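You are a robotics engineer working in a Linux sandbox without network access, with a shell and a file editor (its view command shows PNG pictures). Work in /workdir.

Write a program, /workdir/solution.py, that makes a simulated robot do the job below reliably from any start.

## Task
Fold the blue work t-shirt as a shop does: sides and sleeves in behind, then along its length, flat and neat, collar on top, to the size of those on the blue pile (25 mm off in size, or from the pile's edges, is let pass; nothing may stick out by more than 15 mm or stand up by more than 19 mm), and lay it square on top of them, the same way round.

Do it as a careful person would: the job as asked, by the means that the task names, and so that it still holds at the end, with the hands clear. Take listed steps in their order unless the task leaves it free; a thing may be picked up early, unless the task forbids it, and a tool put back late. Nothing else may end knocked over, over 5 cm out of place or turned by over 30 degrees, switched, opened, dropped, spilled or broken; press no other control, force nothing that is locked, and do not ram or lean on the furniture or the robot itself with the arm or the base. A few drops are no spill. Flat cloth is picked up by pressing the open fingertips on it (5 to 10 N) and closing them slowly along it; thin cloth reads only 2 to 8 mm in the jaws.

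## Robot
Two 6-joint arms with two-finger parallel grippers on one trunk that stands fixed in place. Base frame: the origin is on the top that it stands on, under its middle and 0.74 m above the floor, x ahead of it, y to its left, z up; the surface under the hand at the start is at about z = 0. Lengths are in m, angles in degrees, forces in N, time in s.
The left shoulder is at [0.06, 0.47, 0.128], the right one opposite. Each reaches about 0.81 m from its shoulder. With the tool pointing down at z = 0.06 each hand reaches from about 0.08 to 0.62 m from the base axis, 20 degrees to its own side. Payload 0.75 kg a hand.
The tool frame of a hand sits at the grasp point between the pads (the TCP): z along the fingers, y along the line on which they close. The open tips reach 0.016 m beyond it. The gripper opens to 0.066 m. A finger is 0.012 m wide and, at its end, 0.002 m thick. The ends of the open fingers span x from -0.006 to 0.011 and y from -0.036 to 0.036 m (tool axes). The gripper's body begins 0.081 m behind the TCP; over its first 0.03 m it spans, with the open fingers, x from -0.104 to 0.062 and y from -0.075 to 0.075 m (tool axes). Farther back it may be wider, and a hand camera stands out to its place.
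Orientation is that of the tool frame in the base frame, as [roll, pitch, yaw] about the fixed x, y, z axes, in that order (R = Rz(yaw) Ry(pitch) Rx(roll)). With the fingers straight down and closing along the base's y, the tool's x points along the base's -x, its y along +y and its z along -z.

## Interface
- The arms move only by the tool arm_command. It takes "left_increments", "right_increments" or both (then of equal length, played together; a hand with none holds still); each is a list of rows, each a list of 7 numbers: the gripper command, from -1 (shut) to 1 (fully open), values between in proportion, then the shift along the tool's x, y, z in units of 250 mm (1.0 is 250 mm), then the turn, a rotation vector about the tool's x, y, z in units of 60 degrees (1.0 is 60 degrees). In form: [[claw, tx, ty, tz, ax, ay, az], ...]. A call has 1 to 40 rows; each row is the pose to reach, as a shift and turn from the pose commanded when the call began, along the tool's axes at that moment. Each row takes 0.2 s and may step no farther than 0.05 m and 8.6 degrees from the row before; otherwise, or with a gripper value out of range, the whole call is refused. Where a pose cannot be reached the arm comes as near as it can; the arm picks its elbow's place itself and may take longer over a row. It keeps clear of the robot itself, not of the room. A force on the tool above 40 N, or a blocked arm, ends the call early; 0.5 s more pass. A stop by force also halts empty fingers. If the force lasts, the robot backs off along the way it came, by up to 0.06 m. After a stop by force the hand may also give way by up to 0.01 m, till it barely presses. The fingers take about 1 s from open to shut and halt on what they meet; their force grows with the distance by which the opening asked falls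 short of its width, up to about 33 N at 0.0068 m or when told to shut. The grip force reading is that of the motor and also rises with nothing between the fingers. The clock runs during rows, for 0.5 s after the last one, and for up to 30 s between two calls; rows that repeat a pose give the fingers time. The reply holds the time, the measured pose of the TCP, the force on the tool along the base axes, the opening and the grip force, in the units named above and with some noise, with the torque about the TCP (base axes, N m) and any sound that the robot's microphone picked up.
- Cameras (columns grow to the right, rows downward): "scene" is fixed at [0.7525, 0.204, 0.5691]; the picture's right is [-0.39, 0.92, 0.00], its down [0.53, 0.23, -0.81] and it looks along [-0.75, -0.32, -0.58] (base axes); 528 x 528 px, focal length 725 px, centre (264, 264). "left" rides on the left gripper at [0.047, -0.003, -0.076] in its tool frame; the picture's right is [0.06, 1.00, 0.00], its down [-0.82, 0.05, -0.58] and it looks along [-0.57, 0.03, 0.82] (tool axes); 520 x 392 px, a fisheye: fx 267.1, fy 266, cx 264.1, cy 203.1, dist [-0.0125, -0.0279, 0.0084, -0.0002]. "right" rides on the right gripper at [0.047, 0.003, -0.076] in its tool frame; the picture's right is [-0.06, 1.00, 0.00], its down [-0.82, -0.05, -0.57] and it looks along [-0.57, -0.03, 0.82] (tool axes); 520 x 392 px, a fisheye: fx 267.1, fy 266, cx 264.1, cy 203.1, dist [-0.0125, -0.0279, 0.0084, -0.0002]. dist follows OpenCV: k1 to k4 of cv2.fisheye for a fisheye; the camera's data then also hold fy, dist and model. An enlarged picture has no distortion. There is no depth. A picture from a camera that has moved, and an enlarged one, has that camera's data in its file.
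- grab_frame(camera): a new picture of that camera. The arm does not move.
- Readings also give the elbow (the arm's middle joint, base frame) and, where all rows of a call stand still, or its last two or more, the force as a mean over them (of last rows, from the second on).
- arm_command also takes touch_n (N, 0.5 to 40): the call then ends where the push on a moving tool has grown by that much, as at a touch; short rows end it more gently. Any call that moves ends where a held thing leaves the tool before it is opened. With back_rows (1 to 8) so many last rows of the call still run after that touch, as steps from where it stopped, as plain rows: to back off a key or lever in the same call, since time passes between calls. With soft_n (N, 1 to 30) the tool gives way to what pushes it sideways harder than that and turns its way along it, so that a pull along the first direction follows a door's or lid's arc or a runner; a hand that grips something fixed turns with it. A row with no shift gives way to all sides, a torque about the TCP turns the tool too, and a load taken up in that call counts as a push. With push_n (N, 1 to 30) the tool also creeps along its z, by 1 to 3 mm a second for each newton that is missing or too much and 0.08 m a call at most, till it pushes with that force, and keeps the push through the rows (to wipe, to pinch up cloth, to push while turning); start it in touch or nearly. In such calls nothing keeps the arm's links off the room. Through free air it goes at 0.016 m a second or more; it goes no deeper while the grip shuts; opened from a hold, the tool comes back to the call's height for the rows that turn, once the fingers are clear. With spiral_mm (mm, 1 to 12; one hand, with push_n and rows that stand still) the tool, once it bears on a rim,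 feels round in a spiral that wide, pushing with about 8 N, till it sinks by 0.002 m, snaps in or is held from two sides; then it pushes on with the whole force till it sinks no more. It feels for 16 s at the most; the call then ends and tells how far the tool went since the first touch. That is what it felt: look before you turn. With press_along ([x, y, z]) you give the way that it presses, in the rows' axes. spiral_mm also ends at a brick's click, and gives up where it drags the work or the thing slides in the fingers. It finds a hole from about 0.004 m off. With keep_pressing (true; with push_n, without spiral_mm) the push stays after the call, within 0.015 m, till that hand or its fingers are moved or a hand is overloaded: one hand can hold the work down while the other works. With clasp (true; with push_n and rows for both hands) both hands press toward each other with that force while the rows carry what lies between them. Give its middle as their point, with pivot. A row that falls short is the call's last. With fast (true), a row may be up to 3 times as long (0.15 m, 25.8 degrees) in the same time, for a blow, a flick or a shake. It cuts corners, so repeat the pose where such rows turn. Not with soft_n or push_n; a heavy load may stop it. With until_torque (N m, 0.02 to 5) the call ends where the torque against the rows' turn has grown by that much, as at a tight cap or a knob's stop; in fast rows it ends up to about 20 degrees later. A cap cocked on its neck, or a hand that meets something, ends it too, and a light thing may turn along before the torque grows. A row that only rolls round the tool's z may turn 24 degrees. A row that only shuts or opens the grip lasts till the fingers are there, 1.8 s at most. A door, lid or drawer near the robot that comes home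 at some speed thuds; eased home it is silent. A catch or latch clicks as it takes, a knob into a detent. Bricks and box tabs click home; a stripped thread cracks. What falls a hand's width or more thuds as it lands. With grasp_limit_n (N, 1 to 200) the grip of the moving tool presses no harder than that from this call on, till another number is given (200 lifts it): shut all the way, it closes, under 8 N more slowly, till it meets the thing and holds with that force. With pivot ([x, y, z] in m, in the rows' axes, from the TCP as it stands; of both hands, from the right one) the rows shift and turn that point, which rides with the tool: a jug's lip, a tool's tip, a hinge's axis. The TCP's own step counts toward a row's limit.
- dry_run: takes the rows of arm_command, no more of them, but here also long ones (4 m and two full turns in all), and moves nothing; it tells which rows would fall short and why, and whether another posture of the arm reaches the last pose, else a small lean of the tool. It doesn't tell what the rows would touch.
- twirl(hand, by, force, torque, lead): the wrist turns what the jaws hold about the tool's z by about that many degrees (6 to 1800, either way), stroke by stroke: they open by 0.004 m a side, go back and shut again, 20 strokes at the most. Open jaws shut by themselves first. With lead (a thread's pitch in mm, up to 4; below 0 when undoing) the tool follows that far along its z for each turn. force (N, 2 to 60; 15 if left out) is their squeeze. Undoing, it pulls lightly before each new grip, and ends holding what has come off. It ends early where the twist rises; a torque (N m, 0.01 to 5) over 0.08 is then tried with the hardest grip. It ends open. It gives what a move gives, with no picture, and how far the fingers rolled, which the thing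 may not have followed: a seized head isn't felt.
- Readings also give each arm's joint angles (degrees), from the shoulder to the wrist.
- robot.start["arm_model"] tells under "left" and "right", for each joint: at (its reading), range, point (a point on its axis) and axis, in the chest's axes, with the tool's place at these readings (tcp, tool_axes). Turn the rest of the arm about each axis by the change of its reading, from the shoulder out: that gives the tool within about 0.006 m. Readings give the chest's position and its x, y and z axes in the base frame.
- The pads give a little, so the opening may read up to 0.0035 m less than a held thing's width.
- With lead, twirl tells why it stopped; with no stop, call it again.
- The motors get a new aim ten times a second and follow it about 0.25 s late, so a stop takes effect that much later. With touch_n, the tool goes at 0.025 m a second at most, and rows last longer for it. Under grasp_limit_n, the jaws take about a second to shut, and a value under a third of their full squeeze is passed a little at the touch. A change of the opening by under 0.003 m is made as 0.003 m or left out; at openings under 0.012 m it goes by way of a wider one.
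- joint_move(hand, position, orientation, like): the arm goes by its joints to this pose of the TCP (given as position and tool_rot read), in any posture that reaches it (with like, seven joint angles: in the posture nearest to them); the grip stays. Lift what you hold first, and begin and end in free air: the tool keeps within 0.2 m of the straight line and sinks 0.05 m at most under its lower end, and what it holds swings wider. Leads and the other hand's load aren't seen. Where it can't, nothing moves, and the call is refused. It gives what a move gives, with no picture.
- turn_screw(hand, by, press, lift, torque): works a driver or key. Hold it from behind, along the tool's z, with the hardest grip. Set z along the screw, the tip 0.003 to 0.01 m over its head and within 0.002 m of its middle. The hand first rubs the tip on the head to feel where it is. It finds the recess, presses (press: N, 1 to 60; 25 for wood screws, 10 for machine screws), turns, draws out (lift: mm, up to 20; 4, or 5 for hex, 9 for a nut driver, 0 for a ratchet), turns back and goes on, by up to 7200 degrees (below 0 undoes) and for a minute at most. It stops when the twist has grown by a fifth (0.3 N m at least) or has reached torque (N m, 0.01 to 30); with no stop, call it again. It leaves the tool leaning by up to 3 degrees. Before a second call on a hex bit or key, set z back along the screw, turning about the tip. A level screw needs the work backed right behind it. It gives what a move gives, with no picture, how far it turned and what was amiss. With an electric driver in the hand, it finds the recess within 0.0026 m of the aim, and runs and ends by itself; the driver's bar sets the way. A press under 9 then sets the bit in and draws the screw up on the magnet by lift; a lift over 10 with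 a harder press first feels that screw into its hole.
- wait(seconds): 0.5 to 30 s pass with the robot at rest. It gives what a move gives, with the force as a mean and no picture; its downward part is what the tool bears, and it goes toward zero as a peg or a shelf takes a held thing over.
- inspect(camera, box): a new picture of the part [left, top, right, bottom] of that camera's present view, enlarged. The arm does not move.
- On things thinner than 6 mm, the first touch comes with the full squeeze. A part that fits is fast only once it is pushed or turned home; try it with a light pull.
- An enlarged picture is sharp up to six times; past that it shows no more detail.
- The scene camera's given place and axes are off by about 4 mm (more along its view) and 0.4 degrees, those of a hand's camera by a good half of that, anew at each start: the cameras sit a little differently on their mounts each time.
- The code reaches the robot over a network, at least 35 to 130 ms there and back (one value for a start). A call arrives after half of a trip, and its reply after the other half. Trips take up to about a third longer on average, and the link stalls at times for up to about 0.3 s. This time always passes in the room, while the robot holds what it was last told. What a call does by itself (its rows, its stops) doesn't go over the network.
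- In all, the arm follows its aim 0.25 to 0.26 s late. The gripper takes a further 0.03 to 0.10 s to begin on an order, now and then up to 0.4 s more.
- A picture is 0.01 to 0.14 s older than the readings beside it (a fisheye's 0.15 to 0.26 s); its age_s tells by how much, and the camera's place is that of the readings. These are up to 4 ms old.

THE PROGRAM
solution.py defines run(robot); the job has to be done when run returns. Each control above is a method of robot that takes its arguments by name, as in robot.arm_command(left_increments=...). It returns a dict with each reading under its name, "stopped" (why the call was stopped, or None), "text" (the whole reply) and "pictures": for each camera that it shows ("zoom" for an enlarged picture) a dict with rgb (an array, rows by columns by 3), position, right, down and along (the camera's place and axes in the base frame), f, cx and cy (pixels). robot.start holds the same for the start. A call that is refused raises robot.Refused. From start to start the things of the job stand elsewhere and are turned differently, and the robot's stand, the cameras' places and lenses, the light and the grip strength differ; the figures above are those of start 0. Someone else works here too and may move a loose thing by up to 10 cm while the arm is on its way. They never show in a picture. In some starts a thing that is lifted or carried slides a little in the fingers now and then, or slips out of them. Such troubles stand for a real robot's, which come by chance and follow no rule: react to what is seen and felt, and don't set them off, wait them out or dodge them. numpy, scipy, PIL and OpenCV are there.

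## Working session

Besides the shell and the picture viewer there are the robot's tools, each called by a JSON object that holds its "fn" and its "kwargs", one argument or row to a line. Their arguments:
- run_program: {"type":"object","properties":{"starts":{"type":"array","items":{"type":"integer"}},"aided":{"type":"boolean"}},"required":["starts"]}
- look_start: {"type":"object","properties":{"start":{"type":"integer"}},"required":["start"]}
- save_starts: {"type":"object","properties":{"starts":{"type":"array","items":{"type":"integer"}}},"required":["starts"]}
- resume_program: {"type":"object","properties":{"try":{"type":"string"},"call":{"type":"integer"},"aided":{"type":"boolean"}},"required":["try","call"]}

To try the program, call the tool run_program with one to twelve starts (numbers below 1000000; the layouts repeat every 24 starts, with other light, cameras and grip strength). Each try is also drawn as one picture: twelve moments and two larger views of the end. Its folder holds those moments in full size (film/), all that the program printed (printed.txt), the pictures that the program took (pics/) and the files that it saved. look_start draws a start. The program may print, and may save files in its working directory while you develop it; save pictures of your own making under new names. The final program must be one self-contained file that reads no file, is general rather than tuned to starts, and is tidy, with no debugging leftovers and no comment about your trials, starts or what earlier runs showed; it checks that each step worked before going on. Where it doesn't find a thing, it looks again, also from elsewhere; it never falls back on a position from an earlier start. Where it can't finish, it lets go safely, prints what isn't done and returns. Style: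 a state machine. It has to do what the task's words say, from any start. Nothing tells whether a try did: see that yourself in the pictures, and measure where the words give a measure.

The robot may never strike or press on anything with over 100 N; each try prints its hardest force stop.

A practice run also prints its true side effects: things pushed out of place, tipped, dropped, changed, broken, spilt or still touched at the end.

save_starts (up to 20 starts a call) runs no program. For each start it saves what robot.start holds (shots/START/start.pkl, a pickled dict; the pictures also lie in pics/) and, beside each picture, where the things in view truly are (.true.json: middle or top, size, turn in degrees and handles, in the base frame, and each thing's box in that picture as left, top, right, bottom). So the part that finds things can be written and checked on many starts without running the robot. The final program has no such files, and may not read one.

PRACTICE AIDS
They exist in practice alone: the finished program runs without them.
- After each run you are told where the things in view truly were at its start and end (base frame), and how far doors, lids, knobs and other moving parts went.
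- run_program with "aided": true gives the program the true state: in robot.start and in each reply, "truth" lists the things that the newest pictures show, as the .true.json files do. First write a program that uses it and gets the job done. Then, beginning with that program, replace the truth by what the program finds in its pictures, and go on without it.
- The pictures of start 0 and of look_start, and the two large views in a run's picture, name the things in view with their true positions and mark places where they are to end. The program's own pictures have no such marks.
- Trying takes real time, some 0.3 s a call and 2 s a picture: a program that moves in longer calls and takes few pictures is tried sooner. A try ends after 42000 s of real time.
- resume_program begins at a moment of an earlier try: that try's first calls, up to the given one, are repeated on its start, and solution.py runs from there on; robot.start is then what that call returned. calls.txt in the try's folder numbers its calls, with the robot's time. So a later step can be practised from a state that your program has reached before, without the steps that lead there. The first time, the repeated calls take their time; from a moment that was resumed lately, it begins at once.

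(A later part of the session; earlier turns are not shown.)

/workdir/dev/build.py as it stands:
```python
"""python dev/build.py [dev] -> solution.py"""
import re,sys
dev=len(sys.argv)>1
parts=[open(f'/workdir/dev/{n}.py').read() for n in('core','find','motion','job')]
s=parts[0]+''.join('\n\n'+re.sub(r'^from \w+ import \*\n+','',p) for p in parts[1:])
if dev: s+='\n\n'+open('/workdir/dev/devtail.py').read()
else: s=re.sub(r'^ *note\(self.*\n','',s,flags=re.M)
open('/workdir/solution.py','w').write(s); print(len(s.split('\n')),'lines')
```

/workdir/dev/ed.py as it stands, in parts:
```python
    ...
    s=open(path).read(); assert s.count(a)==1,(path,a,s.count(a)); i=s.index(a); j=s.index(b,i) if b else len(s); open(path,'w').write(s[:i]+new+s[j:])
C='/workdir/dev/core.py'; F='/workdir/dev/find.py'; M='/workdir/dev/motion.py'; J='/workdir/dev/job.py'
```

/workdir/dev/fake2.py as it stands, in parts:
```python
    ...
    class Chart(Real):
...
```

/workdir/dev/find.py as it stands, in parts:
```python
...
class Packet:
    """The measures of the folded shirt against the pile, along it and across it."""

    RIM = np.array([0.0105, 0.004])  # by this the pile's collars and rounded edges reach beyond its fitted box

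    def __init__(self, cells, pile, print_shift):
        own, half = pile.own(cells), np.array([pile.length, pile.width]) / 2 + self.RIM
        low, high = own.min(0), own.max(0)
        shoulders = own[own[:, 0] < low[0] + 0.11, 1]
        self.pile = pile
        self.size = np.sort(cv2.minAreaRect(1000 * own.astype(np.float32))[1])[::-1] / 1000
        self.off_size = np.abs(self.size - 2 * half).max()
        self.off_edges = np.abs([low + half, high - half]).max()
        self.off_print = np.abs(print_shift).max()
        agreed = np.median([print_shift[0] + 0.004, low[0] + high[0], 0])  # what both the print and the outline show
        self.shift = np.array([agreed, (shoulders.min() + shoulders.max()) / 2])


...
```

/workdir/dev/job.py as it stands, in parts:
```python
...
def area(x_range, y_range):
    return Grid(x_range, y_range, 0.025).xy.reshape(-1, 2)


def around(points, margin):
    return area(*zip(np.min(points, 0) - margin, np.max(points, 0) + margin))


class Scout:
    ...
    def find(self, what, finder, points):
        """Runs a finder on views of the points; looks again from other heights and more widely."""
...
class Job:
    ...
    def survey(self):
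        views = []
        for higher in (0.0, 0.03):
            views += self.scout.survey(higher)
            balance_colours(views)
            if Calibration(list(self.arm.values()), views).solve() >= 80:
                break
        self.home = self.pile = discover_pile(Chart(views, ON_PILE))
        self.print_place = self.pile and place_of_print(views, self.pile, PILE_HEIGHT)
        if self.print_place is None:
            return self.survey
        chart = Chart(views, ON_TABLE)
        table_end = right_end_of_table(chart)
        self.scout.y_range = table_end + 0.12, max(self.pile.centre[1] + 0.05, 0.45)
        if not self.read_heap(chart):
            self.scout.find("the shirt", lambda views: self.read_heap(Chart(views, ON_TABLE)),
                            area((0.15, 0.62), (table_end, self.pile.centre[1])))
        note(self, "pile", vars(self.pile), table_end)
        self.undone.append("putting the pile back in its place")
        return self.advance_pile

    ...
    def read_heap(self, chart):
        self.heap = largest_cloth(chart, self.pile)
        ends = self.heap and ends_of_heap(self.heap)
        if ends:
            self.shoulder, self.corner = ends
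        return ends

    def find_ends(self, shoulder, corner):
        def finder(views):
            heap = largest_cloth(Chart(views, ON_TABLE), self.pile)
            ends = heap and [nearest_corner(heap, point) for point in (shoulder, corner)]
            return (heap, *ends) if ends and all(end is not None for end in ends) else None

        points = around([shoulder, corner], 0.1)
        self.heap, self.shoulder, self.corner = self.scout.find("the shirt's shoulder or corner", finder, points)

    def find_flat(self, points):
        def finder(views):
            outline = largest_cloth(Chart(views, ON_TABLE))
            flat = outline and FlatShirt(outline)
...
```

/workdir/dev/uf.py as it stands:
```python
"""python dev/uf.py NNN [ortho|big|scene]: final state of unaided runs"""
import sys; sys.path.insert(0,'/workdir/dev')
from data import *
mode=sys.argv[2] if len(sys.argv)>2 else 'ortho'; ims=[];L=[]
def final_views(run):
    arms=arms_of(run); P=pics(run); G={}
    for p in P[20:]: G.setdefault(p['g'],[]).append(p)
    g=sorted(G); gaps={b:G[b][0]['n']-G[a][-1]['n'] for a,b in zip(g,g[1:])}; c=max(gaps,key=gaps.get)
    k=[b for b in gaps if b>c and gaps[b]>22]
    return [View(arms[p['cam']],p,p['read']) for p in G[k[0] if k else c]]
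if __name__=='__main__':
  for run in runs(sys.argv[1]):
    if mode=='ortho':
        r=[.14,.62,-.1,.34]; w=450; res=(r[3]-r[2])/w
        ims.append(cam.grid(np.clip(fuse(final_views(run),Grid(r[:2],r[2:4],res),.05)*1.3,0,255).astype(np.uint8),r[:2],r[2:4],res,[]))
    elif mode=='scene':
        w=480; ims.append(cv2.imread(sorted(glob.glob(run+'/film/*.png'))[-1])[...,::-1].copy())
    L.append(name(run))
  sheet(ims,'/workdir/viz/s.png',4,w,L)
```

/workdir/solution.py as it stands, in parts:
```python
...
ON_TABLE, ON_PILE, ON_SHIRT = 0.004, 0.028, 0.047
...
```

```bash
cd /workdir && cat dev/ed.py && python - <<'EOF'
import re
def sub(f,a,b):
    s=open(f).read(); assert s.count(a)==1,(f,a,s.count(a)); open(f,'w').write(s.replace(a,b))
sub('dev/find.py','RIM = np.array([0.0105, 0.004])','RIM = np.array([0.01, 0.003])')
sub('dev/job.py','''            self.scout.find("the shirt", lambda views: self.read_heap(Chart(views, ON_TABLE)),
                            area((0.15, 0.62), (table_end, self.pile.centre[1])))
''','''            self.find_heap()
''')
sub('dev/job.py','''    def find_ends(self, shoulder, corner):
''','''    def find_heap(self):
        table = area((0.15, 0.62), (self.scout.y_range[0] - 0.12, self.pile.centre[1]))
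        self.scout.find("the shirt", lambda views: self.read_heap(Chart(views, ON_TABLE)), table)

    def find_ends(self, shoulder, corner):
        """Looks for the heap's ends near where they are expected, and then on the whole table."""
''')
sub('dev/job.py','''        points = around([shoulder, corner], 0.1)
        self.heap, self.shoulder, self.corner = self.scout.find("the shirt's shoulder or corner", finder, points)
''','''        points = around([shoulder, corner], 0.1)
        try:
            self.heap, self.shoulder, self.corner = self.scout.find("the shirt's shoulder or corner", finder, points)
        except Failed:
            self.find_heap()
''')
EOF
python dev/build.py dev && python dev/fake2.py 7 14; python dev/build.py && grep -n "note(" solution.py; awk 'length>120' solution.py | head; python -m pyflakes solution.py 2>/dev/null; sed -n 1,390p solution.py
```

```text
def sub(path,a,b):
    s=open(path).read(); assert s.count(a)==1,(path,a,s.count(a)); open(path,'w').write(s.replace(a,b))
def between(path,a,b,new):
    s=open(path).read(); assert s.count(a)==1,(path,a,s.count(a)); i=s.index(a); j=s.index(b,i) if b else len(s); open(path,'w').write(s[:i]+new+s[j:])
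C='/workdir/dev/core.py'; F='/workdir/dev/find.py'; M='/workdir/dev/motion.py'; J='/workdir/dev/job.py'
1577 lines
The shirt measures 347 x 278 mm; its edges lie up to 14 mm and its print 0 mm from the pile's.
Done.
== 7 time 282.0 calls 136 looks 52 pushes 3
The shirt measures 346 x 278 mm; its edges lie up to 11 mm and its print 0 mm from the pile's.
Done.
== 14 time 309.0 calls 150 looks 59 pushes 3
1523 lines
import cv2
import numpy as np
from scipy.ndimage import gaussian_filter1d, maximum_filter1d
from scipy.optimize import least_squares
from scipy.spatial.transform import Rotation

LEFT, RIGHT = "left", "right"
HANDS = (LEFT, RIGHT)
BLUE = 0.185
OPEN = 0.066
TOLERANCE = 0.025

# The work t-shirt, lying flat.
NECK_WIDTH, HEM_WIDTH = 0.158, 0.455
NECK_TO_CORNER, SHOULDER_TO_CORNER, SHOULDER_TO_HEM = 0.69, 0.605, 0.66
STRIP_WIDTH = 0.266  # with its sides folded in; it spreads to the pile's width as it is laid down
PILE_HEIGHT, SHIRT_TOP = 0.039, 0.053
ON_TABLE, ON_PILE, ON_SHIRT = 0.004, 0.028, 0.047


# ---------------------------------------------------------------- geometry

def rot_y(degrees):
    c, s = np.cos(np.radians(degrees)), np.sin(np.radians(degrees))
    return np.array([[c, 0, s], [0, 1, 0], [-s, 0, c]])


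def rot_z(degrees):
    c, s = np.cos(np.radians(degrees)), np.sin(np.radians(degrees))
    return np.array([[c, -s, 0], [s, c, 0], [0, 0, 1]])


def heading(vector):
    return np.degrees(np.arctan2(vector[1], vector[0]))


def direction(degrees):
    return np.array([np.cos(np.radians(degrees)), np.sin(np.radians(degrees))])


def wrap(degrees):
    return (degrees + 180) % 360 - 180


def norm(vector):
    return float(np.linalg.norm(vector))


def unit(vector):
    return np.asarray(vector, float) / norm(vector)


def at(xy, z):
    return np.array([xy[0], xy[1], z], float)


def lean(tilt, toward):
    """The turn that makes downward fingers point a little toward a heading."""
    return rot_z(toward) @ rot_y(-tilt) @ rot_z(-toward)


def tool(yaw, tilt=0.0, toward=0.0):
    """Fingers down, camera facing `yaw`, then leaned."""
    return lean(tilt, toward) @ rot_z(yaw) @ np.diag([-1.0, 1.0, -1.0])


def tip_offset(axes):
    """From the TCP to the point between the finger tips that touches a level surface first."""
    corners = np.array([[-0.005, 0, 0.016], [0.006, 0, 0.016]]) @ axes.T
    weights = np.exp(-(corners[:, 2] - corners[:, 2].min()) / 0.001)
    return weights @ corners / weights.sum()


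class Arm:
    """Kinematics of one arm, with the errors of its joint readings and of its camera's mount and colours."""

    UPPER, FORE, HAND, SAG = np.hypot(0.3, 0.06), 0.3, 0.2, 0.012
    CRANK = np.degrees(np.arctan2(0.06, 0.3))
    LOWEST = np.array([-175, -60, CRANK + 10, -175, 12, -175])
    HIGHEST = np.array([175, 70, 178, 175, 126, 175])

    def __init__(self, name, start):
        self.name = name
        self.sign = 1 if name == RIGHT else -1
        self.shoulder = np.add(start["chest position"], start["arm_model"][name]["point"][1])
        self.offsets = np.zeros(6)
        self.mount = np.zeros(6)
        self.cast = -0.05

    def joints(self, reading):
        return np.array(reading[self.name + "_joint angles"])[[0, 1, 3, 4, 5, 6]]

    def forward(self, q):
        base = rot_z(self.sign * q[0])
        fore = base @ rot_y(q[1] + q[2])
        axes = fore @ rot_z(self.sign * q[3]) @ rot_y(q[4]) @ rot_z(self.sign * q[5])
        elbow = self.shoulder + (base @ rot_y(q[1] + self.CRANK))[:, 2] * self.UPPER
        return elbow + fore[:, 2] * self.FORE + axes[:, 2] * self.HAND, axes

    def inverse(self, place, axes):
        """Joint angles for a pose; the arm is stretched toward one that is out of reach."""
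        wrist = place - axes[:, 2] * self.HAND - self.shoulder
        cosine = (wrist @ wrist - self.UPPER ** 2 - self.FORE ** 2) / (2 * self.UPPER * self.FORE)
        bend = np.arccos(np.clip(cosine, -1, 1))
        pitch = np.degrees(np.arctan2(norm(wrist[:2]), wrist[2])
                           - np.arctan2(self.FORE * np.sin(bend), self.UPPER + self.FORE * np.cos(bend)))
        rest = (rot_z(heading(wrist)) @ rot_y(pitch + np.degrees(bend))).T @ axes
        return np.array([self.sign * heading(wrist), pitch - self.CRANK, np.degrees(bend) + self.CRANK,
                         self.sign * heading(rest[:, 2]), np.degrees(np.arccos(np.clip(rest[2, 2], -1, 1))),
                         self.sign * heading([-rest[2, 0], rest[2, 1]])])

    def overreach(self, place, axes):
        """How far the wrist, which is aimed high to make up for its sag, lies beyond the arm's length."""
        return norm(place - axes[:, 2] * self.HAND + [0, 0, self.SAG] - self.shoulder) - self.UPPER - self.FORE

    def room(self, place, axes):
        """Degrees left to the nearest joint limit; below zero the pose is out of reach."""
        q = self.inverse(place, axes) - self.offsets
        return min((q - self.LOWEST).min(), (self.HIGHEST - q).min()) - 1000 * max(self.overreach(place, axes), 0)

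    def elbow_out(self, tip, axes):
        """How far the elbow stands out sideways beyond the shoulder."""
        q = np.radians(self.inverse(tip - tip_offset(axes), axes)[:2] + [0, self.CRANK])
        return -self.UPPER * np.sin(q[0]) * np.sin(q[1])

    def motor_pose(self, place, axes):
        """The pose that the motors read when the tool truly has the given one."""
        return self.forward(self.inverse(place, axes) - self.offsets)

    def within_reach(self, place, axes):
        """The pose, leaned away from the shoulder where the arm is too short for it."""
        for _ in range(40):
            if self.overreach(place, axes) < -0.002:
                break
            axes = Rotation.from_rotvec(0.02 * np.cross(axes[:, 2], unit(place - self.shoulder))).as_matrix() @ axes
        return place, axes

    def corrected(self, q, place, axes):
        """The true pose of something that rides on the tool and is read at the given pose."""
        read_place, read_axes = self.forward(q)
        true_place, true_axes = self.forward(q + self.offsets)
        turn = true_axes @ read_axes.T
        return true_place + turn @ (place - read_place), turn @ axes

    def radius(self, xy):
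        return norm(np.asarray(xy)[:2] - self.shoulder[:2])

    def azimuth(self, xy):
        return heading(np.asarray(xy)[:2] - self.shoulder[:2])

    def first_in_reach(self, tip, options, spare):
        """The tips' place and the first of the tool's axes that get there with room to spare in the joints."""
        tip = np.array(tip, float)
        return tip, max(options, key=lambda axes: min(self.room(tip - tip_offset(axes), axes), spare))

    def leaning_out(self, tip, axes):
        """The tips' place and the given tool, leaned outward as far as it takes to get there."""
        return self.first_in_reach(tip, [lean(tilt, self.azimuth(tip)) @ axes for tilt in range(0, 61, 2)], 6)

    def reaching(self, tip, yaw=None, toward=None, least=0, spare=20):
        """The tips' place and the most upright tool that gets there."""
        outward = self.azimuth(tip)
        most = int(np.interp(tip[2], (0.0, 0.15), (48, 90)))
        return self.first_in_reach(tip, [
            tool(outward if yaw is None else yaw, tilt, outward if toward is None else toward)
            for tilt in range(least, most + 1, 2)], spare)


# ------------------------------------------------------------------ vision

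class Grid:
    """A raster over the table: rows run along x, columns along y."""

    def __init__(self, x_range, y_range, cell):
        self.origin, self.cell = np.array([x_range[0], y_range[0]]), cell
        self.xy = np.stack(np.meshgrid(np.arange(*x_range, cell), np.arange(*y_range, cell), indexing="ij"), -1)

    def to_world(self, pixels):
        return self.origin + np.asarray(pixels, float)[..., ::-1] * self.cell

    def sample(self, image, xy):
        index = np.rint((np.asarray(xy) - self.origin) / self.cell).astype(int)
        index = np.clip(index, 0, np.array(image.shape[:2]) - 1)
        return image[index[..., 0], index[..., 1]]


def disc(radius):
    return cv2.getStructuringElement(cv2.MORPH_ELLIPSE, (2 * radius + 1, 2 * radius + 1))


def grow(mask, radius):
    return cv2.dilate(mask.astype(np.uint8), disc(radius)) > 0


def shrink(mask, radius):
    return cv2.erode(mask.astype(np.uint8), disc(radius)) > 0


class View:
    """A picture of a hand camera, placed by the calibrated arm."""

    FIELD = 262

    def __init__(self, arm, picture, reading):
        self.arm, self.q = arm, arm.joints(reading)
        self.rgb = np.asarray(picture["rgb"])
        self.read_place = np.array(picture["position"], float)
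        self.read_axes = np.array([picture["right"], picture["down"], picture["along"]], float).T
        self.focal = np.array([picture["f"], picture["fy"]])
        self.centre = np.array([picture["cx"], picture["cy"]]) - 0.5
        self.dist = np.array(picture["dist"])
        self.clear = self._clear_of_fingers(reading[arm.name + "_gripper_width"])

    def _clear_of_fingers(self, opening):
        rows, columns = np.mgrid[:self.rgb.shape[0], :self.rgb.shape[1]]
        u, v = columns - self.centre[0], rows - self.centre[1]
        side = np.abs(u - (0.06 * v + 2) * self.arm.sign * 0.5)
        tip = 1250 * opening
        fingers = (side > tip - 16 + 0.15 * (v + 55)) & (v > -66 + 0.3 * np.clip(side - tip, 0, 130))
        return (np.hypot(u, v) < self.FIELD) & ~fingers

    def pose(self):
        mount = self.arm.mount
        return self.arm.corrected(self.q, self.read_place + self.read_axes @ mount[3:],
                                  self.read_axes @ Rotation.from_rotvec(mount[:3]).as_matrix())

    def _spread(self, angle):
        return np.polyval(np.r_[self.dist[::-1], 1], angle ** 2)

    def project(self, xy, z):
        place, axes = self.pose()
        seen = (xy - place[:2]) @ axes[:2] + (z - place[2]) * axes[2]
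        across = np.hypot(seen[..., 0], seen[..., 1]) + 1e-9
        angle = np.minimum(np.arctan2(across, seen[..., 2]), 1.3)
        return self.centre + self.focal * seen[..., :2] * (angle * self._spread(angle) / across)[..., None]

    def rays(self, pixels):
        """Unit rays in the camera's own axes."""
        flat = (pixels - self.centre) / self.focal
        radius = angle = np.linalg.norm(flat, axis=-1) + 1e-9
        for _ in range(8):
            angle = radius / self._spread(angle)
        return np.column_stack([flat * (np.sin(angle) / radius)[:, None], np.cos(angle)])

    def from_above(self, grid, z):
        """The picture laid onto the plane at height z, and where it is valid."""
        pixels = self.project(grid.xy, z).astype(np.float32)
        valid = cv2.remap(self.clear.astype(np.uint8), pixels, None, cv2.INTER_NEAREST) > 0
        return cv2.remap(self.rgb, pixels, None, cv2.INTER_LINEAR), valid


def blueness(rgb):
    rgb = rgb.astype(np.float32)
    return (rgb[..., 2] - rgb[..., 0]) / (rgb[..., 2] + rgb[..., 0] + 20)


def balance_colours(views):
    """Takes each camera's colour cast from the light table top."""
    for arm in {view.arm for view in views}:
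        pixels = np.concatenate([view.rgb[view.clear][::7] for view in views if view.arm is arm])
        light = pixels.max(-1)
        arm.cast = float(np.median(blueness(pixels[(light > 0.8 * np.percentile(light, 85)) & (light < 252)])))


class Chart:
    """What several views show on the plane at height z, each weighted by its sharpness there."""

    GRID = Grid((0.04, 0.68), (-0.88, 0.88), 0.002)

    def __init__(self, views, z, grid=GRID):
        self.grid = grid
        cloth, bare, dark = (np.zeros(grid.xy.shape[:2]) for _ in range(3))
        for view in views:
            rgb, valid = view.from_above(grid, z)
            place = view.pose()[0]
            height = place[2] - z
            weight = valid * height / (((grid.xy - place[:2]) ** 2).sum(-1) + height ** 2) ** 1.5
            blue = blueness(rgb) - view.arm.cast > BLUE
            lit = rgb.max(-1) > 0.4 * np.percentile(view.rgb.max(-1)[view.clear], 85)
            cloth += weight * blue
            bare += weight * (lit & ~blue)
            dark += weight * ~(lit | blue)
        self.share = cloth / (cloth + bare + 1e-9)
        self.seen = cloth + bare > 0.5
        self.dark = dark > cloth + bare

    def cloth(self, agreement=0.7):
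        return grow(shrink(shrink(grow(self.seen & (self.share > agreement), 3), 3), 2), 2)


class Calibration:
    """Finds the arms' joint errors from features that several views of the table share."""

    GRID = Grid((-0.08, 0.64), (-0.8, 0.8), 0.0015)
    PLANE = 0.015
    SPREAD = np.tile(np.r_[1.5, 0.5, 0.5, 3, 3, 3, [0.004] * 3, [0.002] * 3], 2)

    def __init__(self, arms, views):
        self.arms, self.views = arms, views

    def solve(self):
        """Sets the errors in the arms; returns the fewest good matches that an arm has."""
        errors = np.concatenate([np.r_[arm.offsets, arm.mount] for arm in self.arms]) / self.SPREAD
        for gate, scales in ((0.12, (0.02, 0.005, 0.002)), (0.02, (0.002, 0.001))):
            self._match(gate)
            if len(self.bare) < 20:
                return 0
            for scale in scales:
                errors = least_squares(self._residuals, errors, args=(scale,), max_nfev=12).x
            self._apply(errors)
        good = np.abs(self._misses()[0]) < 0.002
        owner = np.array([view.arm.name for view in self.views])[self.pairs]
        return min(int((good & (owner == arm.name).any(1)).sum()) for arm in self.arms)

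    def _apply(self, errors):
        for arm, own in zip(self.arms, (errors * self.SPREAD).reshape(2, 12)):
            arm.offsets, arm.mount = own[:6], own[6:]

    def _features(self, view):
        rgb, valid = view.from_above(self.GRID, self.PLANE)
        grey = np.log(cv2.cvtColor(rgb, cv2.COLOR_RGB2GRAY).astype(np.float32) + 12) * valid
        mean = cv2.blur(grey, (61, 61)) / (cv2.blur(valid.astype(np.float32), (61, 61)) + 1e-3)
        image = (128 + 127 * np.tanh(3 * (grey - mean) * valid)).astype(np.uint8)
        sift = cv2.SIFT_create(2500, contrastThreshold=0.006)
        found = {point.pt: point for point in sift.detect(image, shrink(valid, 6).astype(np.uint8))
                 if point.size > 3}
        for point in found.values():
            point.angle = 0
        points, descriptors = sift.compute(image, list(found.values()))
        if not points:
            return None
        xy = self.GRID.to_world([point.pt for point in points])
        bare = self.GRID.sample(~grow(valid & (blueness(rgb) - view.arm.cast > BLUE), 16), xy)
        return xy, view.rays(view.project(xy, self.PLANE)), descriptors, bare

    def _match(self, gate):
        features = [self._features(view) for view in self.views]
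        usable = [i for i, found in enumerate(features) if found is not None]
        pairs, rays, bare = [], [], []
        for i, j in ((i, j) for i in usable for j in usable if j < i):
            (xy_a, rays_a, text_a, bare_a), (xy_b, rays_b, text_b, bare_b) = features[i], features[j]
            cost = (text_a ** 2).sum(1)[:, None] + (text_b ** 2).sum(1) - 2 * text_a @ text_b.T
            cost[np.hypot(xy_a[:, :1] - xy_b[:, 0], xy_a[:, 1:] - xy_b[:, 1]) > gate] = 1e6
            a, b = np.arange(len(cost)), cost.argmin(1)
            best, mutual = cost[a, b], cost.argmin(0)[b] == a
            cost[a, b] = 1e6
            keep = mutual & (best < 0.64 * cost.min(1)) & (best < 230 ** 2)
            a, b = a[keep], b[keep]
            if gate > 0.05 and len(a) >= 10:
                keep = cv2.estimateAffine2D(xy_a[a] * 1000, xy_b[b] * 1000, ransacReprojThreshold=10)[1]
                a, b = a[keep.ravel() > 0], b[keep.ravel() > 0]
            if len(a) >= 10:
                pairs += [(i, j)] * len(a)
                rays += zip(rays_a[a], rays_b[b])
                bare += list(bare_a[a] & bare_b[b])
        self.pairs, self.rays, self.bare = np.array(pairs), np.array(rays), np.array(bare)

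    def _misses(self):
        """By what angle each pair of rays misses, and how far off the table's plane they meet."""
        places, axes = (np.array(part)[self.pairs] for part in zip(*(view.pose() for view in self.views)))
        rays = np.einsum("nkij,nkj->nki", axes, self.rays)
        lengths = -places[..., 2] / rays[..., 2]
        base = places[:, 1] - places[:, 0]
        normal = np.cross(base, rays[:, 0] + rays[:, 1])
        normal /= np.linalg.norm(normal, axis=1, keepdims=True) + 1e-9
        apart = (places + rays * lengths[..., None])[..., :2]
        along = np.cross(normal, [0, 0, 1])[:, :2]
        return (((rays[:, 0] - rays[:, 1]) * normal).sum(1),
                ((apart[:, 0] - apart[:, 1]) * along).sum(1) * (-rays[..., 2] / lengths).min(1) * self.bare)

    def _residuals(self, errors, scale):
        self._apply(errors)
        misses = np.concatenate(self._misses()) / scale
        return np.r_[0.4 * np.sign(misses) * np.sqrt(np.log1p(misses ** 2)), errors]


# ----------------------------------------------------------------- finding

class Failed(Exception):
    """A step did not work."""


class Outline:
    """A closed outline, counter-clockwise and with evenly spaced points."""

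    SPACING = 0.002

    def __init__(self, grid, mask):
        self.grid, self.mask = grid, mask
        contour = max(cv2.findContours(mask.astype(np.uint8), cv2.RETR_EXTERNAL, cv2.CHAIN_APPROX_NONE)[0], key=len)
```

```bash
cd /workdir && rm -rf dev/old055 && mkdir -p dev/old057 && cp dev/core.py dev/find.py dev/motion.py dev/job.py dev/old057/ && cp solution.py dev/best057.py
```

```text
(no output)
```

{"fn": "run_program", "kwargs": {
  "starts": [864,865,866,867,868,869,870,871,872,873,874,875]
}}

```text
start 864: the program ran to its end; ended at 316 s after 186 calls; force stops 0; side effects: none; picture: runs/057_start864/film.png
truly, at the start (base frame, m): blue work t-shirt middle [0.36, -0.041, 0.021], its own corners (two of the hem, then the upper outer ends) [[0.582, 0.14, 0.012], [0.514, -0.009, 0.002], [0.292, -0.217, 0.008], [0.379, 0.031, 0.035]], the middle of its top edge [0.323, -0.238, 0.002], 23% lying open; folded blue work t-shirt middle [0.388, 0.42, 0.029], turned 89.0 degrees; folded blue work t-shirt middle [0.372, 0.419, 0.009], turned 86.0 degrees
truly, at the end (base frame, m): blue work t-shirt middle [0.403, 0.437, 0.05], its own corners (two of the hem, then the upper outer ends) [[0.261, 0.388, 0.042], [0.263, 0.509, 0.047], [0.303, 0.502, 0.05], [0.315, 0.421, 0.044]], the middle of its top edge [0.221, 0.45, 0.041], 29% lying open; folded blue work t-shirt middle [0.397, 0.427, 0.029], turned 85.0 degrees; folded blue work t-shirt middle [0.379, 0.434, 0.009], turned 86.0 degrees
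The shirt measures 370 x 300 mm; its edges lie up to 11 mm and its print 12 mm from the pile's.
Done.

start 865: the program ran to its end; ended at 350 s after 198 calls; force stops 0; side effects: none; picture: runs/057_start865/film.png
truly, at the start (base frame, m): blue work t-shirt middle [0.394, -0.159, 0.021], its own corners (two of the hem, then the upper outer ends) [[0.595, 0.046, 0.012], [0.543, -0.11, 0.002], [0.346, -0.341, 0.008], [0.405, -0.085, 0.035]], the middle of its top edge [0.379, -0.359, 0.002], 23% lying open
truly, at the end (base frame, m): blue work t-shirt middle [0.388, 0.461, 0.05], its own corners (two of the hem, then the upper outer ends) [[0.266, 0.319, 0.043], [0.255, 0.516, 0.047], [0.297, 0.439, 0.048], [0.29, 0.457, 0.057]], the middle of its top edge [0.209, 0.476, 0.041], 29% lying open; folded blue work t-shirt middle [0.378, 0.459, 0.029], turned 93.0 degrees; folded blue work t-shirt middle [0.365, 0.454, 0.009], turned 92.0 degrees
The shirt measures 368 x 308 mm; its edges lie up to 15 mm and its print 23 mm from the pile's.
Done.

start 866: the program ran to its end; ended at 300 s after 185 calls; force stops 0; side effects: none; picture: runs/057_start866/film.png
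truly, at the start (base frame, m): blue work t-shirt middle [0.35, -0.206, 0.021], its own corners (two of the hem, then the upper outer ends) [[0.51, 0.032, 0.012], [0.488, -0.131, 0.002], [0.335, -0.394, 0.008], [0.347, -0.131, 0.035]], the middle of its top edge [0.371, -0.405, 0.002], 23% lying open; folded blue work t-shirt middle [0.347, 0.247, 0.029], turned 102.0 degrees; folded blue work t-shirt middle [0.334, 0.234, 0.009], turned 100.0 degrees
truly, at the end (base frame, m): blue work t-shirt middle [0.359, 0.256, 0.049], its own corners (two of the hem, then the upper outer ends) [[0.217, 0.186, 0.043], [0.22, 0.31, 0.051], [0.258, 0.307, 0.052], [0.257, 0.249, 0.047]], the middle of its top edge [0.18, 0.281, 0.041], 30% lying open; folded blue work t-shirt middle [0.35, 0.254, 0.029], turned 87.0 degrees; folded blue work t-shirt middle [0.334, 0.259, 0.009], turned 87.0 degrees
The shirt measures 369 x 320 mm; its edges lie up to 22 mm and its print 12 mm from the pile's.
Not done: folding the shirt to the pile's size

start 867: the program ran to its end; ended at 325 s after 180 calls; force stops 0; side effects: none; picture: runs/057_start867/film.png
truly, at the start (base frame, m): blue work t-shirt middle [0.333, -0.264, 0.021], its own corners (two of the hem, then the upper outer ends) [[0.562, -0.092, 0.012], [0.488, -0.238, 0.002], [0.258, -0.437, 0.008], [0.354, -0.193, 0.035]], the middle of its top edge [0.288, -0.46, 0.002], 23% lying open; folded blue work t-shirt middle [0.358, 0.295, 0.029], turned 103.0 degrees; folded blue work t-shirt middle [0.346, 0.283, 0.009], turned 100.0 degrees
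truly, at the end (base frame, m): blue work t-shirt middle [0.376, 0.304, 0.05], its own corners (two of the hem, then the upper outer ends) [[0.226, 0.246, 0.044], [0.225, 0.351, 0.044], [0.305, 0.303, 0.044], [0.289, 0.316, 0.055]], the middle of its top edge [0.2, 0.303, 0.041], 28% lying open; folded blue work t-shirt middle [0.366, 0.299, 0.029], turned 89.0 degrees; folded blue work t-shirt middle [0.35, 0.301, 0.009], turned 89.0 degrees
The shirt measures 362 x 296 mm; its edges lie up to 12 mm and its print 8 mm from the pile's.
Done.

start 868: the program ran to its end; ended at 328 s after 196 calls; force stops 0; side effects: none; picture: runs/057_start868/film.png
truly, at the start (base frame, m): blue work t-shirt middle [0.377, 0.007, 0.021], its own corners (two of the hem, then the upper outer ends) [[0.539, 0.243, 0.012], [0.516, 0.081, 0.002], [0.361, -0.181, 0.008], [0.374, 0.081, 0.035]], the middle of its top edge [0.396, -0.193, 0.002], 23% lying open; folded blue work t-shirt middle [0.386, 0.565, 0.029], turned 96.0 degrees; folded blue work t-shirt middle [0.372, 0.553, 0.009], turned 93.0 degrees
truly, at the end (base frame, m): blue work t-shirt middle [0.395, 0.567, 0.05], its own corners (two of the hem, then the upper outer ends) [[0.255, 0.495, 0.047], [0.256, 0.567, 0.047], [0.306, 0.585, 0.054], [0.306, 0.587, 0.064]], the middle of its top edge [0.215, 0.567, 0.041], 28% lying open; folded blue work t-shirt middle [0.383, 0.568, 0.029], turned 90.0 degrees; folded blue work t-shirt middle [0.367, 0.569, 0.009], turned 89.0 degrees
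The shirt measures 370 x 290 mm; its edges lie up to 4 mm and its print 12 mm from the pile's.
Done.

start 869: the program ran to its end; ended at 345 s after 202 calls; force stops 0; side effects: none; picture: runs/057_start869/film.png
truly, at the start (base frame, m): blue work t-shirt middle [0.324, -0.014, 0.021], its own corners (two of the hem, then the upper outer ends) [[0.427, 0.254, 0.012], [0.442, 0.091, 0.002], [0.353, -0.2, 0.008], [0.305, 0.058, 0.035]], the middle of its top edge [0.39, -0.203, 0.002], 23% lying open
truly, at the end (base frame, m): blue work t-shirt middle [0.382, 0.601, 0.05], its own corners (two of the hem, then the upper outer ends) [[0.261, 0.52, 0.041], [0.253, 0.635, 0.046], [0.268, 0.636, 0.05], [0.282, 0.615, 0.057]], the middle of its top edge [0.195, 0.602, 0.041], 29% lying open; folded blue work t-shirt middle [0.372, 0.597, 0.029], turned 92.0 degrees; folded blue work t-shirt middle [0.358, 0.595, 0.009], turned 91.0 degrees
The shirt measures 378 x 304 mm; its edges lie up to 4 mm and its print 17 mm from the pile's.
Done.

start 870: the program ran to its end; ended at 341 s after 198 calls; force stops 0; side effects: none; picture: runs/057_start870/film.png
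truly, at the start (base frame, m): blue work t-shirt middle [0.307, -0.012, 0.021], its own corners (two of the hem, then the upper outer ends) [[0.547, 0.145, 0.012], [0.464, 0.004, 0.002], [0.221, -0.179, 0.008], [0.333, 0.058, 0.035]], the middle of its top edge [0.249, -0.204, 0.002], 23% lying open
truly, at the end (base frame, m): blue work t-shirt middle [0.389, 0.462, 0.051], its own corners (two of the hem, then the upper outer ends) [[0.235, 0.374, 0.05], [0.234, 0.488, 0.047], [0.308, 0.482, 0.049], [0.311, 0.438, 0.05]], the middle of its top edge [0.216, 0.484, 0.041], 28% lying open; folded blue work t-shirt middle [0.375, 0.46, 0.029], turned 90.0 degrees; folded blue work t-shirt middle [0.363, 0.457, 0.009], turned 90.0 degrees
The shirt measures 358 x 290 mm; its edges lie up to 7 mm and its print 17 mm from the pile's.
Done.

start 871: the program ran to its end; ended at 331 s after 205 calls; force stops 0; side effects: none; picture: runs/057_start871/film.png
truly, at the start (base frame, m): blue work t-shirt middle [0.324, -0.201, 0.021], its own corners (two of the hem, then the upper outer ends) [[0.496, 0.028, 0.012], [0.466, -0.133, 0.002], [0.3, -0.389, 0.008], [0.325, -0.127, 0.035]], the middle of its top edge [0.335, -0.402, 0.002], 23% lying open; folded blue work t-shirt middle [0.292, 0.234, 0.029], turned 81.0 degrees; folded blue work t-shirt middle [0.276, 0.234, 0.009], turned 79.0 degrees
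truly, at the end (base frame, m): blue work t-shirt middle [0.316, 0.25, 0.05], its own corners (two of the hem, then the upper outer ends) [[0.184, 0.159, 0.051], [0.168, 0.274, 0.047], [0.213, 0.246, 0.045], [0.225, 0.226, 0.051]], the middle of its top edge [0.144, 0.232, 0.041], 28% lying open; folded blue work t-shirt middle [0.306, 0.245, 0.029], turned 98.0 degrees; folded blue work t-shirt middle [0.295, 0.237, 0.009], turned 97.0 degrees
The shirt measures 367 x 316 mm; its edges lie up to 21 mm and its print 6 mm from the pile's.
Not done: folding the shirt to the pile's size

start 872: the program ran to its end; ended at 289 s after 172 calls; force stops 0; side effects: none; picture: runs/057_start872/film.png
truly, at the start (base frame, m): blue work t-shirt middle [0.356, -0.064, 0.021], its own corners (two of the hem, then the upper outer ends) [[0.577, 0.119, 0.012], [0.51, -0.031, 0.002], [0.29, -0.241, 0.008], [0.374, 0.008, 0.035]], the middle of its top edge [0.321, -0.262, 0.002], 23% lying open; folded blue work t-shirt middle [0.407, 0.389, 0.029], turned 87.0 degrees; folded blue work t-shirt middle [0.391, 0.389, 0.009], turned 85.0 degrees
truly, at the end (base frame, m): blue work t-shirt middle [0.448, 0.384, 0.05], its own corners (two of the hem, then the upper outer ends) [[0.291, 0.375, 0.045], [0.32, 0.455, 0.044], [0.359, 0.432, 0.053], [0.361, 0.397, 0.058]], the middle of its top edge [0.279, 0.439, 0.041], 28% lying open; folded blue work t-shirt middle [0.441, 0.377, 0.029], turned 75.0 degrees; folded blue work t-shirt middle [0.428, 0.379, 0.009], turned 74.0 degrees
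The shirt measures 368 x 284 mm; its edges lie up to 4 mm and its print 8 mm from the pile's.
Done.

start 873: the program ran to its end; ended at 323 s after 198 calls; force stops 0; side effects: none; picture: runs/057_start873/film.png
truly, at the start (base frame, m): blue work t-shirt middle [0.347, 0.067, 0.021], its own corners (two of the hem, then the upper outer ends) [[0.515, 0.299, 0.012], [0.488, 0.137, 0.002], [0.326, -0.121, 0.008], [0.347, 0.141, 0.035]], the middle of its top edge [0.361, -0.133, 0.002], 23% lying open; folded blue work t-shirt middle [0.376, 0.541, 0.029], turned 92.0 degrees; folded blue work t-shirt middle [0.36, 0.535, 0.009], turned 90.0 degrees
truly, at the end (base frame, m): blue work t-shirt middle [0.388, 0.556, 0.051], its own corners (two of the hem, then the upper outer ends) [[0.255, 0.472, 0.047], [0.244, 0.591, 0.048], [0.303, 0.553, 0.046], [0.293, 0.53, 0.048]], the middle of its top edge [0.224, 0.563, 0.044], 27% lying open; folded blue work t-shirt middle [0.377, 0.544, 0.029], turned 92.0 degrees; folded blue work t-shirt middle [0.361, 0.54, 0.009], turned 92.0 degrees
The shirt measures 364 x 278 mm; its edges lie up to 9 mm and its print 15 mm from the pile's.
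Done.

start 874: the program ran to its end; ended at 331 s after 200 calls; force stops 0; side effects: none; picture: runs/057_start874/film.png
truly, at the start (base frame, m): blue work t-shirt middle [0.288, 0.009, 0.021], its own corners (two of the hem, then the upper outer ends) [[0.459, 0.239, 0.012], [0.43, 0.078, 0.002], [0.264, -0.178, 0.008], [0.289, 0.084, 0.035]], the middle of its top edge [0.3, -0.191, 0.002], 23% lying open; folded blue work t-shirt middle [0.379, 0.45, 0.029], turned 91.0 degrees
truly, at the end (base frame, m): blue work t-shirt middle [0.391, 0.46, 0.05], its own corners (two of the hem, then the upper outer ends) [[0.225, 0.39, 0.046], [0.242, 0.515, 0.045], [0.311, 0.503, 0.049], [0.296, 0.43, 0.052]], the middle of its top edge [0.221, 0.477, 0.041], 28% lying open; folded blue work t-shirt middle [0.377, 0.457, 0.029], turned 87.0 degrees; folded blue work t-shirt middle [0.362, 0.461, 0.009], turned 86.0 degrees
The shirt measures 362 x 294 mm; its edges lie up to 8 mm and its print 10 mm from the pile's.
Done.

start 875: the program ran to its end; ended at 351 s after 211 calls; force stops 0; side effects: none; picture: runs/057_start875/film.png
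truly, at the start (base frame, m): blue work t-shirt middle [0.317, -0.177, 0.021], its own corners (two of the hem, then the upper outer ends) [[0.507, 0.038, 0.012], [0.463, -0.121, 0.002], [0.277, -0.361, 0.008], [0.324, -0.103, 0.035]], the middle of its top edge [0.311, -0.377, 0.002], 23% lying open; folded blue work t-shirt middle [0.368, 0.313, 0.029], turned 71.0 degrees; folded blue work t-shirt middle [0.354, 0.304, 0.009], turned 69.0 degrees
truly, at the end (base frame, m): blue work t-shirt middle [0.392, 0.298, 0.05], its own corners (two of the hem, then the upper outer ends) [[0.252, 0.241, 0.046], [0.253, 0.337, 0.047], [0.291, 0.31, 0.054], [0.299, 0.297, 0.06]], the middle of its top edge [0.219, 0.313, 0.041], 28% lying open; folded blue work t-shirt middle [0.384, 0.289, 0.029], turned 90.0 degrees; folded blue work t-shirt middle [0.366, 0.302, 0.009], turned 87.0 degrees
The shirt measures 370 x 302 mm; its edges lie up to 14 mm and its print 10 mm from the pile's.
Done.
```

```bash
cd /workdir && python dev/un.py 057; python dev/wd.py 057; python dev/uf.py 057; cat dev/un.py dev/xres2.py
```

```text
864 743 [-1.2 -0.2  0.1  3.1  1.4  1.6] [(1, 46, 2), (2, 62, 5), (3, 85, 5), (4, 99, 5), (5, 119, 5), (6, 158, 3), (7, 187, 3), (8, 204, 2), (9, 214, 2)]
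865 1187 [ 0.3 -0.  -0.1 -0.1  0.3  3.3] [(1, 42, 3), (2, 55, 3), (3, 70, 2), (4, 86, 2), (5, 97, 4), (6, 116, 5), (7, 136, 5), (8, 171, 3), (9, 201, 3), (10, 216, 2), (11, 228, 2)]
866 478 [-2.  -0.2  0.6  3.6 -0.2  0.5] [(1, 41, 5), (2, 60, 2), (3, 73, 5), (4, 95, 6), (5, 117, 6), (6, 157, 3), (7, 169, 3), (8, 198, 3), (9, 213, 1)]
867 448 [-0.3  0.2  0.3  1.6 -1.2 -1.3] [(1, 43, 4), (2, 61, 1), (3, 72, 5), (4, 94, 6), (5, 116, 6), (6, 154, 3), (7, 166, 3), (8, 195, 3), (9, 211, 1)]
868 1088 [-0.3 -0.2 -0.1 -0.2  1.9  1.5] [(1, 46, 2), (2, 62, 2), (3, 75, 4), (4, 95, 5), (5, 116, 6), (6, 154, 3), (7, 166, 3), (8, 195, 3), (9, 211, 2), (10, 225, 2)]
869 446 [-0.4  0.1  0.1  0.2 -1.4  1.6] [(1, 45, 2), (2, 63, 2), (3, 76, 4), (4, 96, 6), (5, 118, 6), (6, 159, 3), (7, 171, 3), (8, 200, 3), (9, 215, 2), (10, 229, 3)]
870 905 [ 1.9  0.8 -0.3 -6.5 -0.1  1.5] [(1, 47, 1), (2, 61, 4), (3, 77, 4), (4, 96, 6), (5, 111, 5), (6, 131, 6), (7, 171, 3), (8, 200, 3), (9, 216, 2), (10, 228, 2)]
871 421 [ 0.4  0.2  0.7 -2.5 -0.1  0.8] [(1, 43, 1), (2, 54, 2), (3, 66, 5), (4, 88, 4), (5, 106, 6), (6, 148, 3), (7, 178, 3), (8, 194, 2), (9, 204, 2), (10, 215, 2), (11, 224, 2), (12, 235, 2)]
872 818 [ 0.7  0.2 -0.  -0.1 -0.7  2.2] [(1, 45, 2), (2, 61, 5), (3, 83, 5), (4, 104, 5), (5, 142, 3), (6, 172, 3), (7, 187, 2), (8, 198, 2)]
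873 473 [ 1.2  0.5 -0.2 -3.7  1.7  1.6] [(1, 46, 2), (2, 62, 2), (3, 74, 5), (4, 96, 5), (5, 109, 5), (6, 130, 5), (7, 168, 3), (8, 198, 3), (9, 213, 2), (10, 227, 2)]
874 932 [-0.3  0.3 -0.3  0.9 -0.7 -0.3] [(1, 45, 2), (2, 62, 4), (3, 78, 4), (4, 97, 6), (5, 119, 6), (6, 159, 3), (7, 171, 3), (8, 201, 3), (9, 216, 2), (10, 228, 2)]
875 407 [-0.5  0.   0.2  2.4  0.8 -3.8] [(1, 46, 1), (2, 58, 5), (3, 81, 5), (4, 95, 5), (5, 115, 5), (6, 154, 3), (7, 166, 3), (8, 195, 3), (9, 211, 1), (10, 219, 3), (11, 231, 2), (12, 241, 2)]
864 {6: 'check', 5: 'turn', 4: 'up', 3: 'pleat', 9: 'end'}
865 {8: 'check', 7: 'turn', 6: 'up', 11: 'end'}
866 {6: 'check', 5: 'turn', 4: 'up', 9: 'end'}
867 {6: 'check', 5: 'turn', 4: 'up', 9: 'end'}
868 {6: 'check', 5: 'turn', 4: 'up', 10: 'end'}
869 {6: 'check', 5: 'turn', 4: 'up', 10: 'end'}
870 {7: 'check', 6: 'turn', 5: 'up', 4: 'pleat', 10: 'end'}
871 {6: 'check', 5: 'turn', 4: 'up', 12: 'end'}
872 {5: 'check', 4: 'turn', 3: 'up', 8: 'end'}
873 {7: 'check', 6: 'turn', 5: 'up', 4: 'pleat', 10: 'end'}
874 {6: 'check', 5: 'turn', 4: 'up', 10: 'end'}
875 {6: 'check', 5: 'turn', 4: 'up', 3: 'pleat', 12: 'end'}
        strip sh mid fold | laid fold . . shoulder len | final
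  864  L0  264 264 270 | 279 279 291 301 374 | 277 279 290 301 371
  865  L1  258 246 238 | 260 276 300 308 371 | 259 278 301 308 370
  866  L2  266 262 270 | 276 289 304 322 368 | 276 287 300 320 372
  867  L3  262 248 258 | 270 272 278 293 362 | 269 270 281 297 362
  868  L4  256 250 252 | 259 268 277 291 369 | 262 270 279 289 373
  869  L5  258 256 262 | 268 276 285 297 386 | 270 275 283 299 383
  870  L6  266 256 270 | 271 274 285 290 360 | 272 275 285 290 361
  871  L7  262 260 266 | 271 278 296 317 370 | 271 279 294 317 370
  872  L8  262 256 258 | 270 270 279 284 371 | 267 269 279 284 371
  873  L9  278 268 268 | 277 270 275 276 370 | 275 268 274 278 368
  874 L10  270 264 268 | 278 277 289 296 365 | 278 277 289 298 364
  875 L11  262 262 260 | 271 278 291 295 371 | 274 281 291 304 369
 mean      264 258 262 | 271 276 287 298 370 | 271 276 287 299 370
   sd        6   7   9 |   6   5   9  12   6 |   6   5   8  12   5
"""python dev/un.py 039 : turn an unaided run's pictures into p*.pkl (tags g0,g1,.. by looking group) with calibration"""
import sys,json; sys.path.insert(0,'/workdir/dev')
from data import *
from multiprocessing import Pool
def mount(h):
    c=ST['pictures'][h]; A=Rotation.from_euler('xyz',ST[h+'_tool_rot'],degrees=True).as_matrix()
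    return A.T@np.subtract(c['position'],ST[h+'_position']),A.T@np.array([c['right'],c['down'],c['along']]).T
def convert(run):
    if os.path.exists(run+'/cal.pk'): return
    arms={h:Arm(h,ST) for h in HANDS}; P=[]; g=0; last=None
    for f in sorted(glob.glob(run+'/pics/*t.json')):
        k,h=os.path.basename(f)[:-5].split('_'); k=int(k)
        if k==0: continue
        p=json.load(open(f)); p['rgb']=cv2.imread(f[:-4]+'png')[...,::-1].copy(); t,R=mount(h)
        A=np.array([p['right'],p['down'],p['along']]).T@R.T; q=arms[h].inverse(np.array(p['position'])-A@t,A)
        if last and k-last>3: g+=1
        last=k; p.update(cam=h,n=k,g=g,truth=None,read={h+'_joint angles':np.insert(q,2,0),h+'_gripper_width':.066}); P.append(p)
    V=[View(arms[p['cam']],p,p['read']) for p in P[:20]]; balance_colours(V); n=Calibration(list(arms.values()),V).solve()
    for i,p in enumerate(P): pickle.dump(p,open(f"{run}/p{i:03d}_{'survey' if i<20 else 'g%d'%p['g']}_{p['cam']}.pkl",'wb'))
    pickle.dump({h:(a.offsets,a.mount) for h,a in arms.items()},open(run+'/cal.pk','wb'))
    print(name(run),n,arms[LEFT].offsets.round(1),[(g,[p['n'] for p in P if p['g']==g][0],sum(p['g']==g for p in P)) for g in range(1,g+1)],flush=True)
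if __name__=='__main__':
    cv2.setNumThreads(1)
    for r in runs(sys.argv[1]): convert(r)
    for r in runs(sys.argv[1]):
        G={}
        for f in sorted(glob.glob(r+'/p*.pkl'))[20:]:
            p=pickle.load(open(f,'rb')); G.setdefault(p['g'],[]).append((p['n'],f))
        g=sorted(G); gaps={b:G[b][0][0]-G[a][-1][0] for a,b in zip(g,g[1:])}; tags={}
        if gaps and max(gaps.values())>20:
            c=max(gaps,key=gaps.get); tags={c:'check',c-1:'turn',c-2:'up'}
            if gaps.get(c-2,99)<12: tags[c-3]='pleat'
            if g[-1]>c: tags[g[-1]]='end'
        for k in g:
            for n,f in G[k]:
                a=os.path.basename(f).split('_'); os.rename(f,f"{r}/{a[0]}_{tags.get(k,'g%d'%k)}_{a[2]}")
        print(name(r),tags)
# resume harness for aided dev runs; appended to a dev build
import glob
def setup(robot,src,state):
    ST=pickle.load(open('/workdir/shots/218/start.pkl','rb')); r=Rec(robot); first=r.wait(seconds=.5); sc=r.grab_frame(camera='scene'); r.start={**ST,**first,'pictures':sc['pictures']}
    job=Job(r); r.hands=job.hands; d=f'/workdir/runs/{src}'
    arrays,boxes,job.hands.aim,job.hands.claw,cal,job.scout.y_range=pickle.load(open(f'{d}/{state}.pk','rb'))
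    vars(job).update(arrays,**{k:Box(**v) for k,v in boxes.items()})
    for h,(o,m) in cal.items(): job.arm[h].offsets,job.arm[h].mount=o,m
    cast=pickle.load(open(d+'/cast.pk','rb')); pickle.dump(cast,open('cast.pk','wb'))
    for h,c in cast.items(): job.arm[h].cast=c
    job.print_place=np.array([.036,.001]); job.undone.append('pile back'); log('variant resume')
    return job,r
def rep(job,r,tag,sweep=False):
    r.scene(tag); 
    if sweep:
        c=job.pile.centre
        for h,spots in((RIGHT,((-.14,-.09),(-.02,-.1),(.1,-.09))),(LEFT,((-.14,.09),(-.02,.1),(.1,.09),(-.04,0)))):
            job.hands.make_way(h,[c])
            for d in spots:
                job.hands.move({h:job.arm[h].reaching(at(c+d,.23),0,spare=8)},rest=1,openings={h:OPEN}); job.hands.look(h)
        job.hands.move(job.pair(c,.18,90,.25))
    else: job.hands.look(LEFT)
    rel(r)
```

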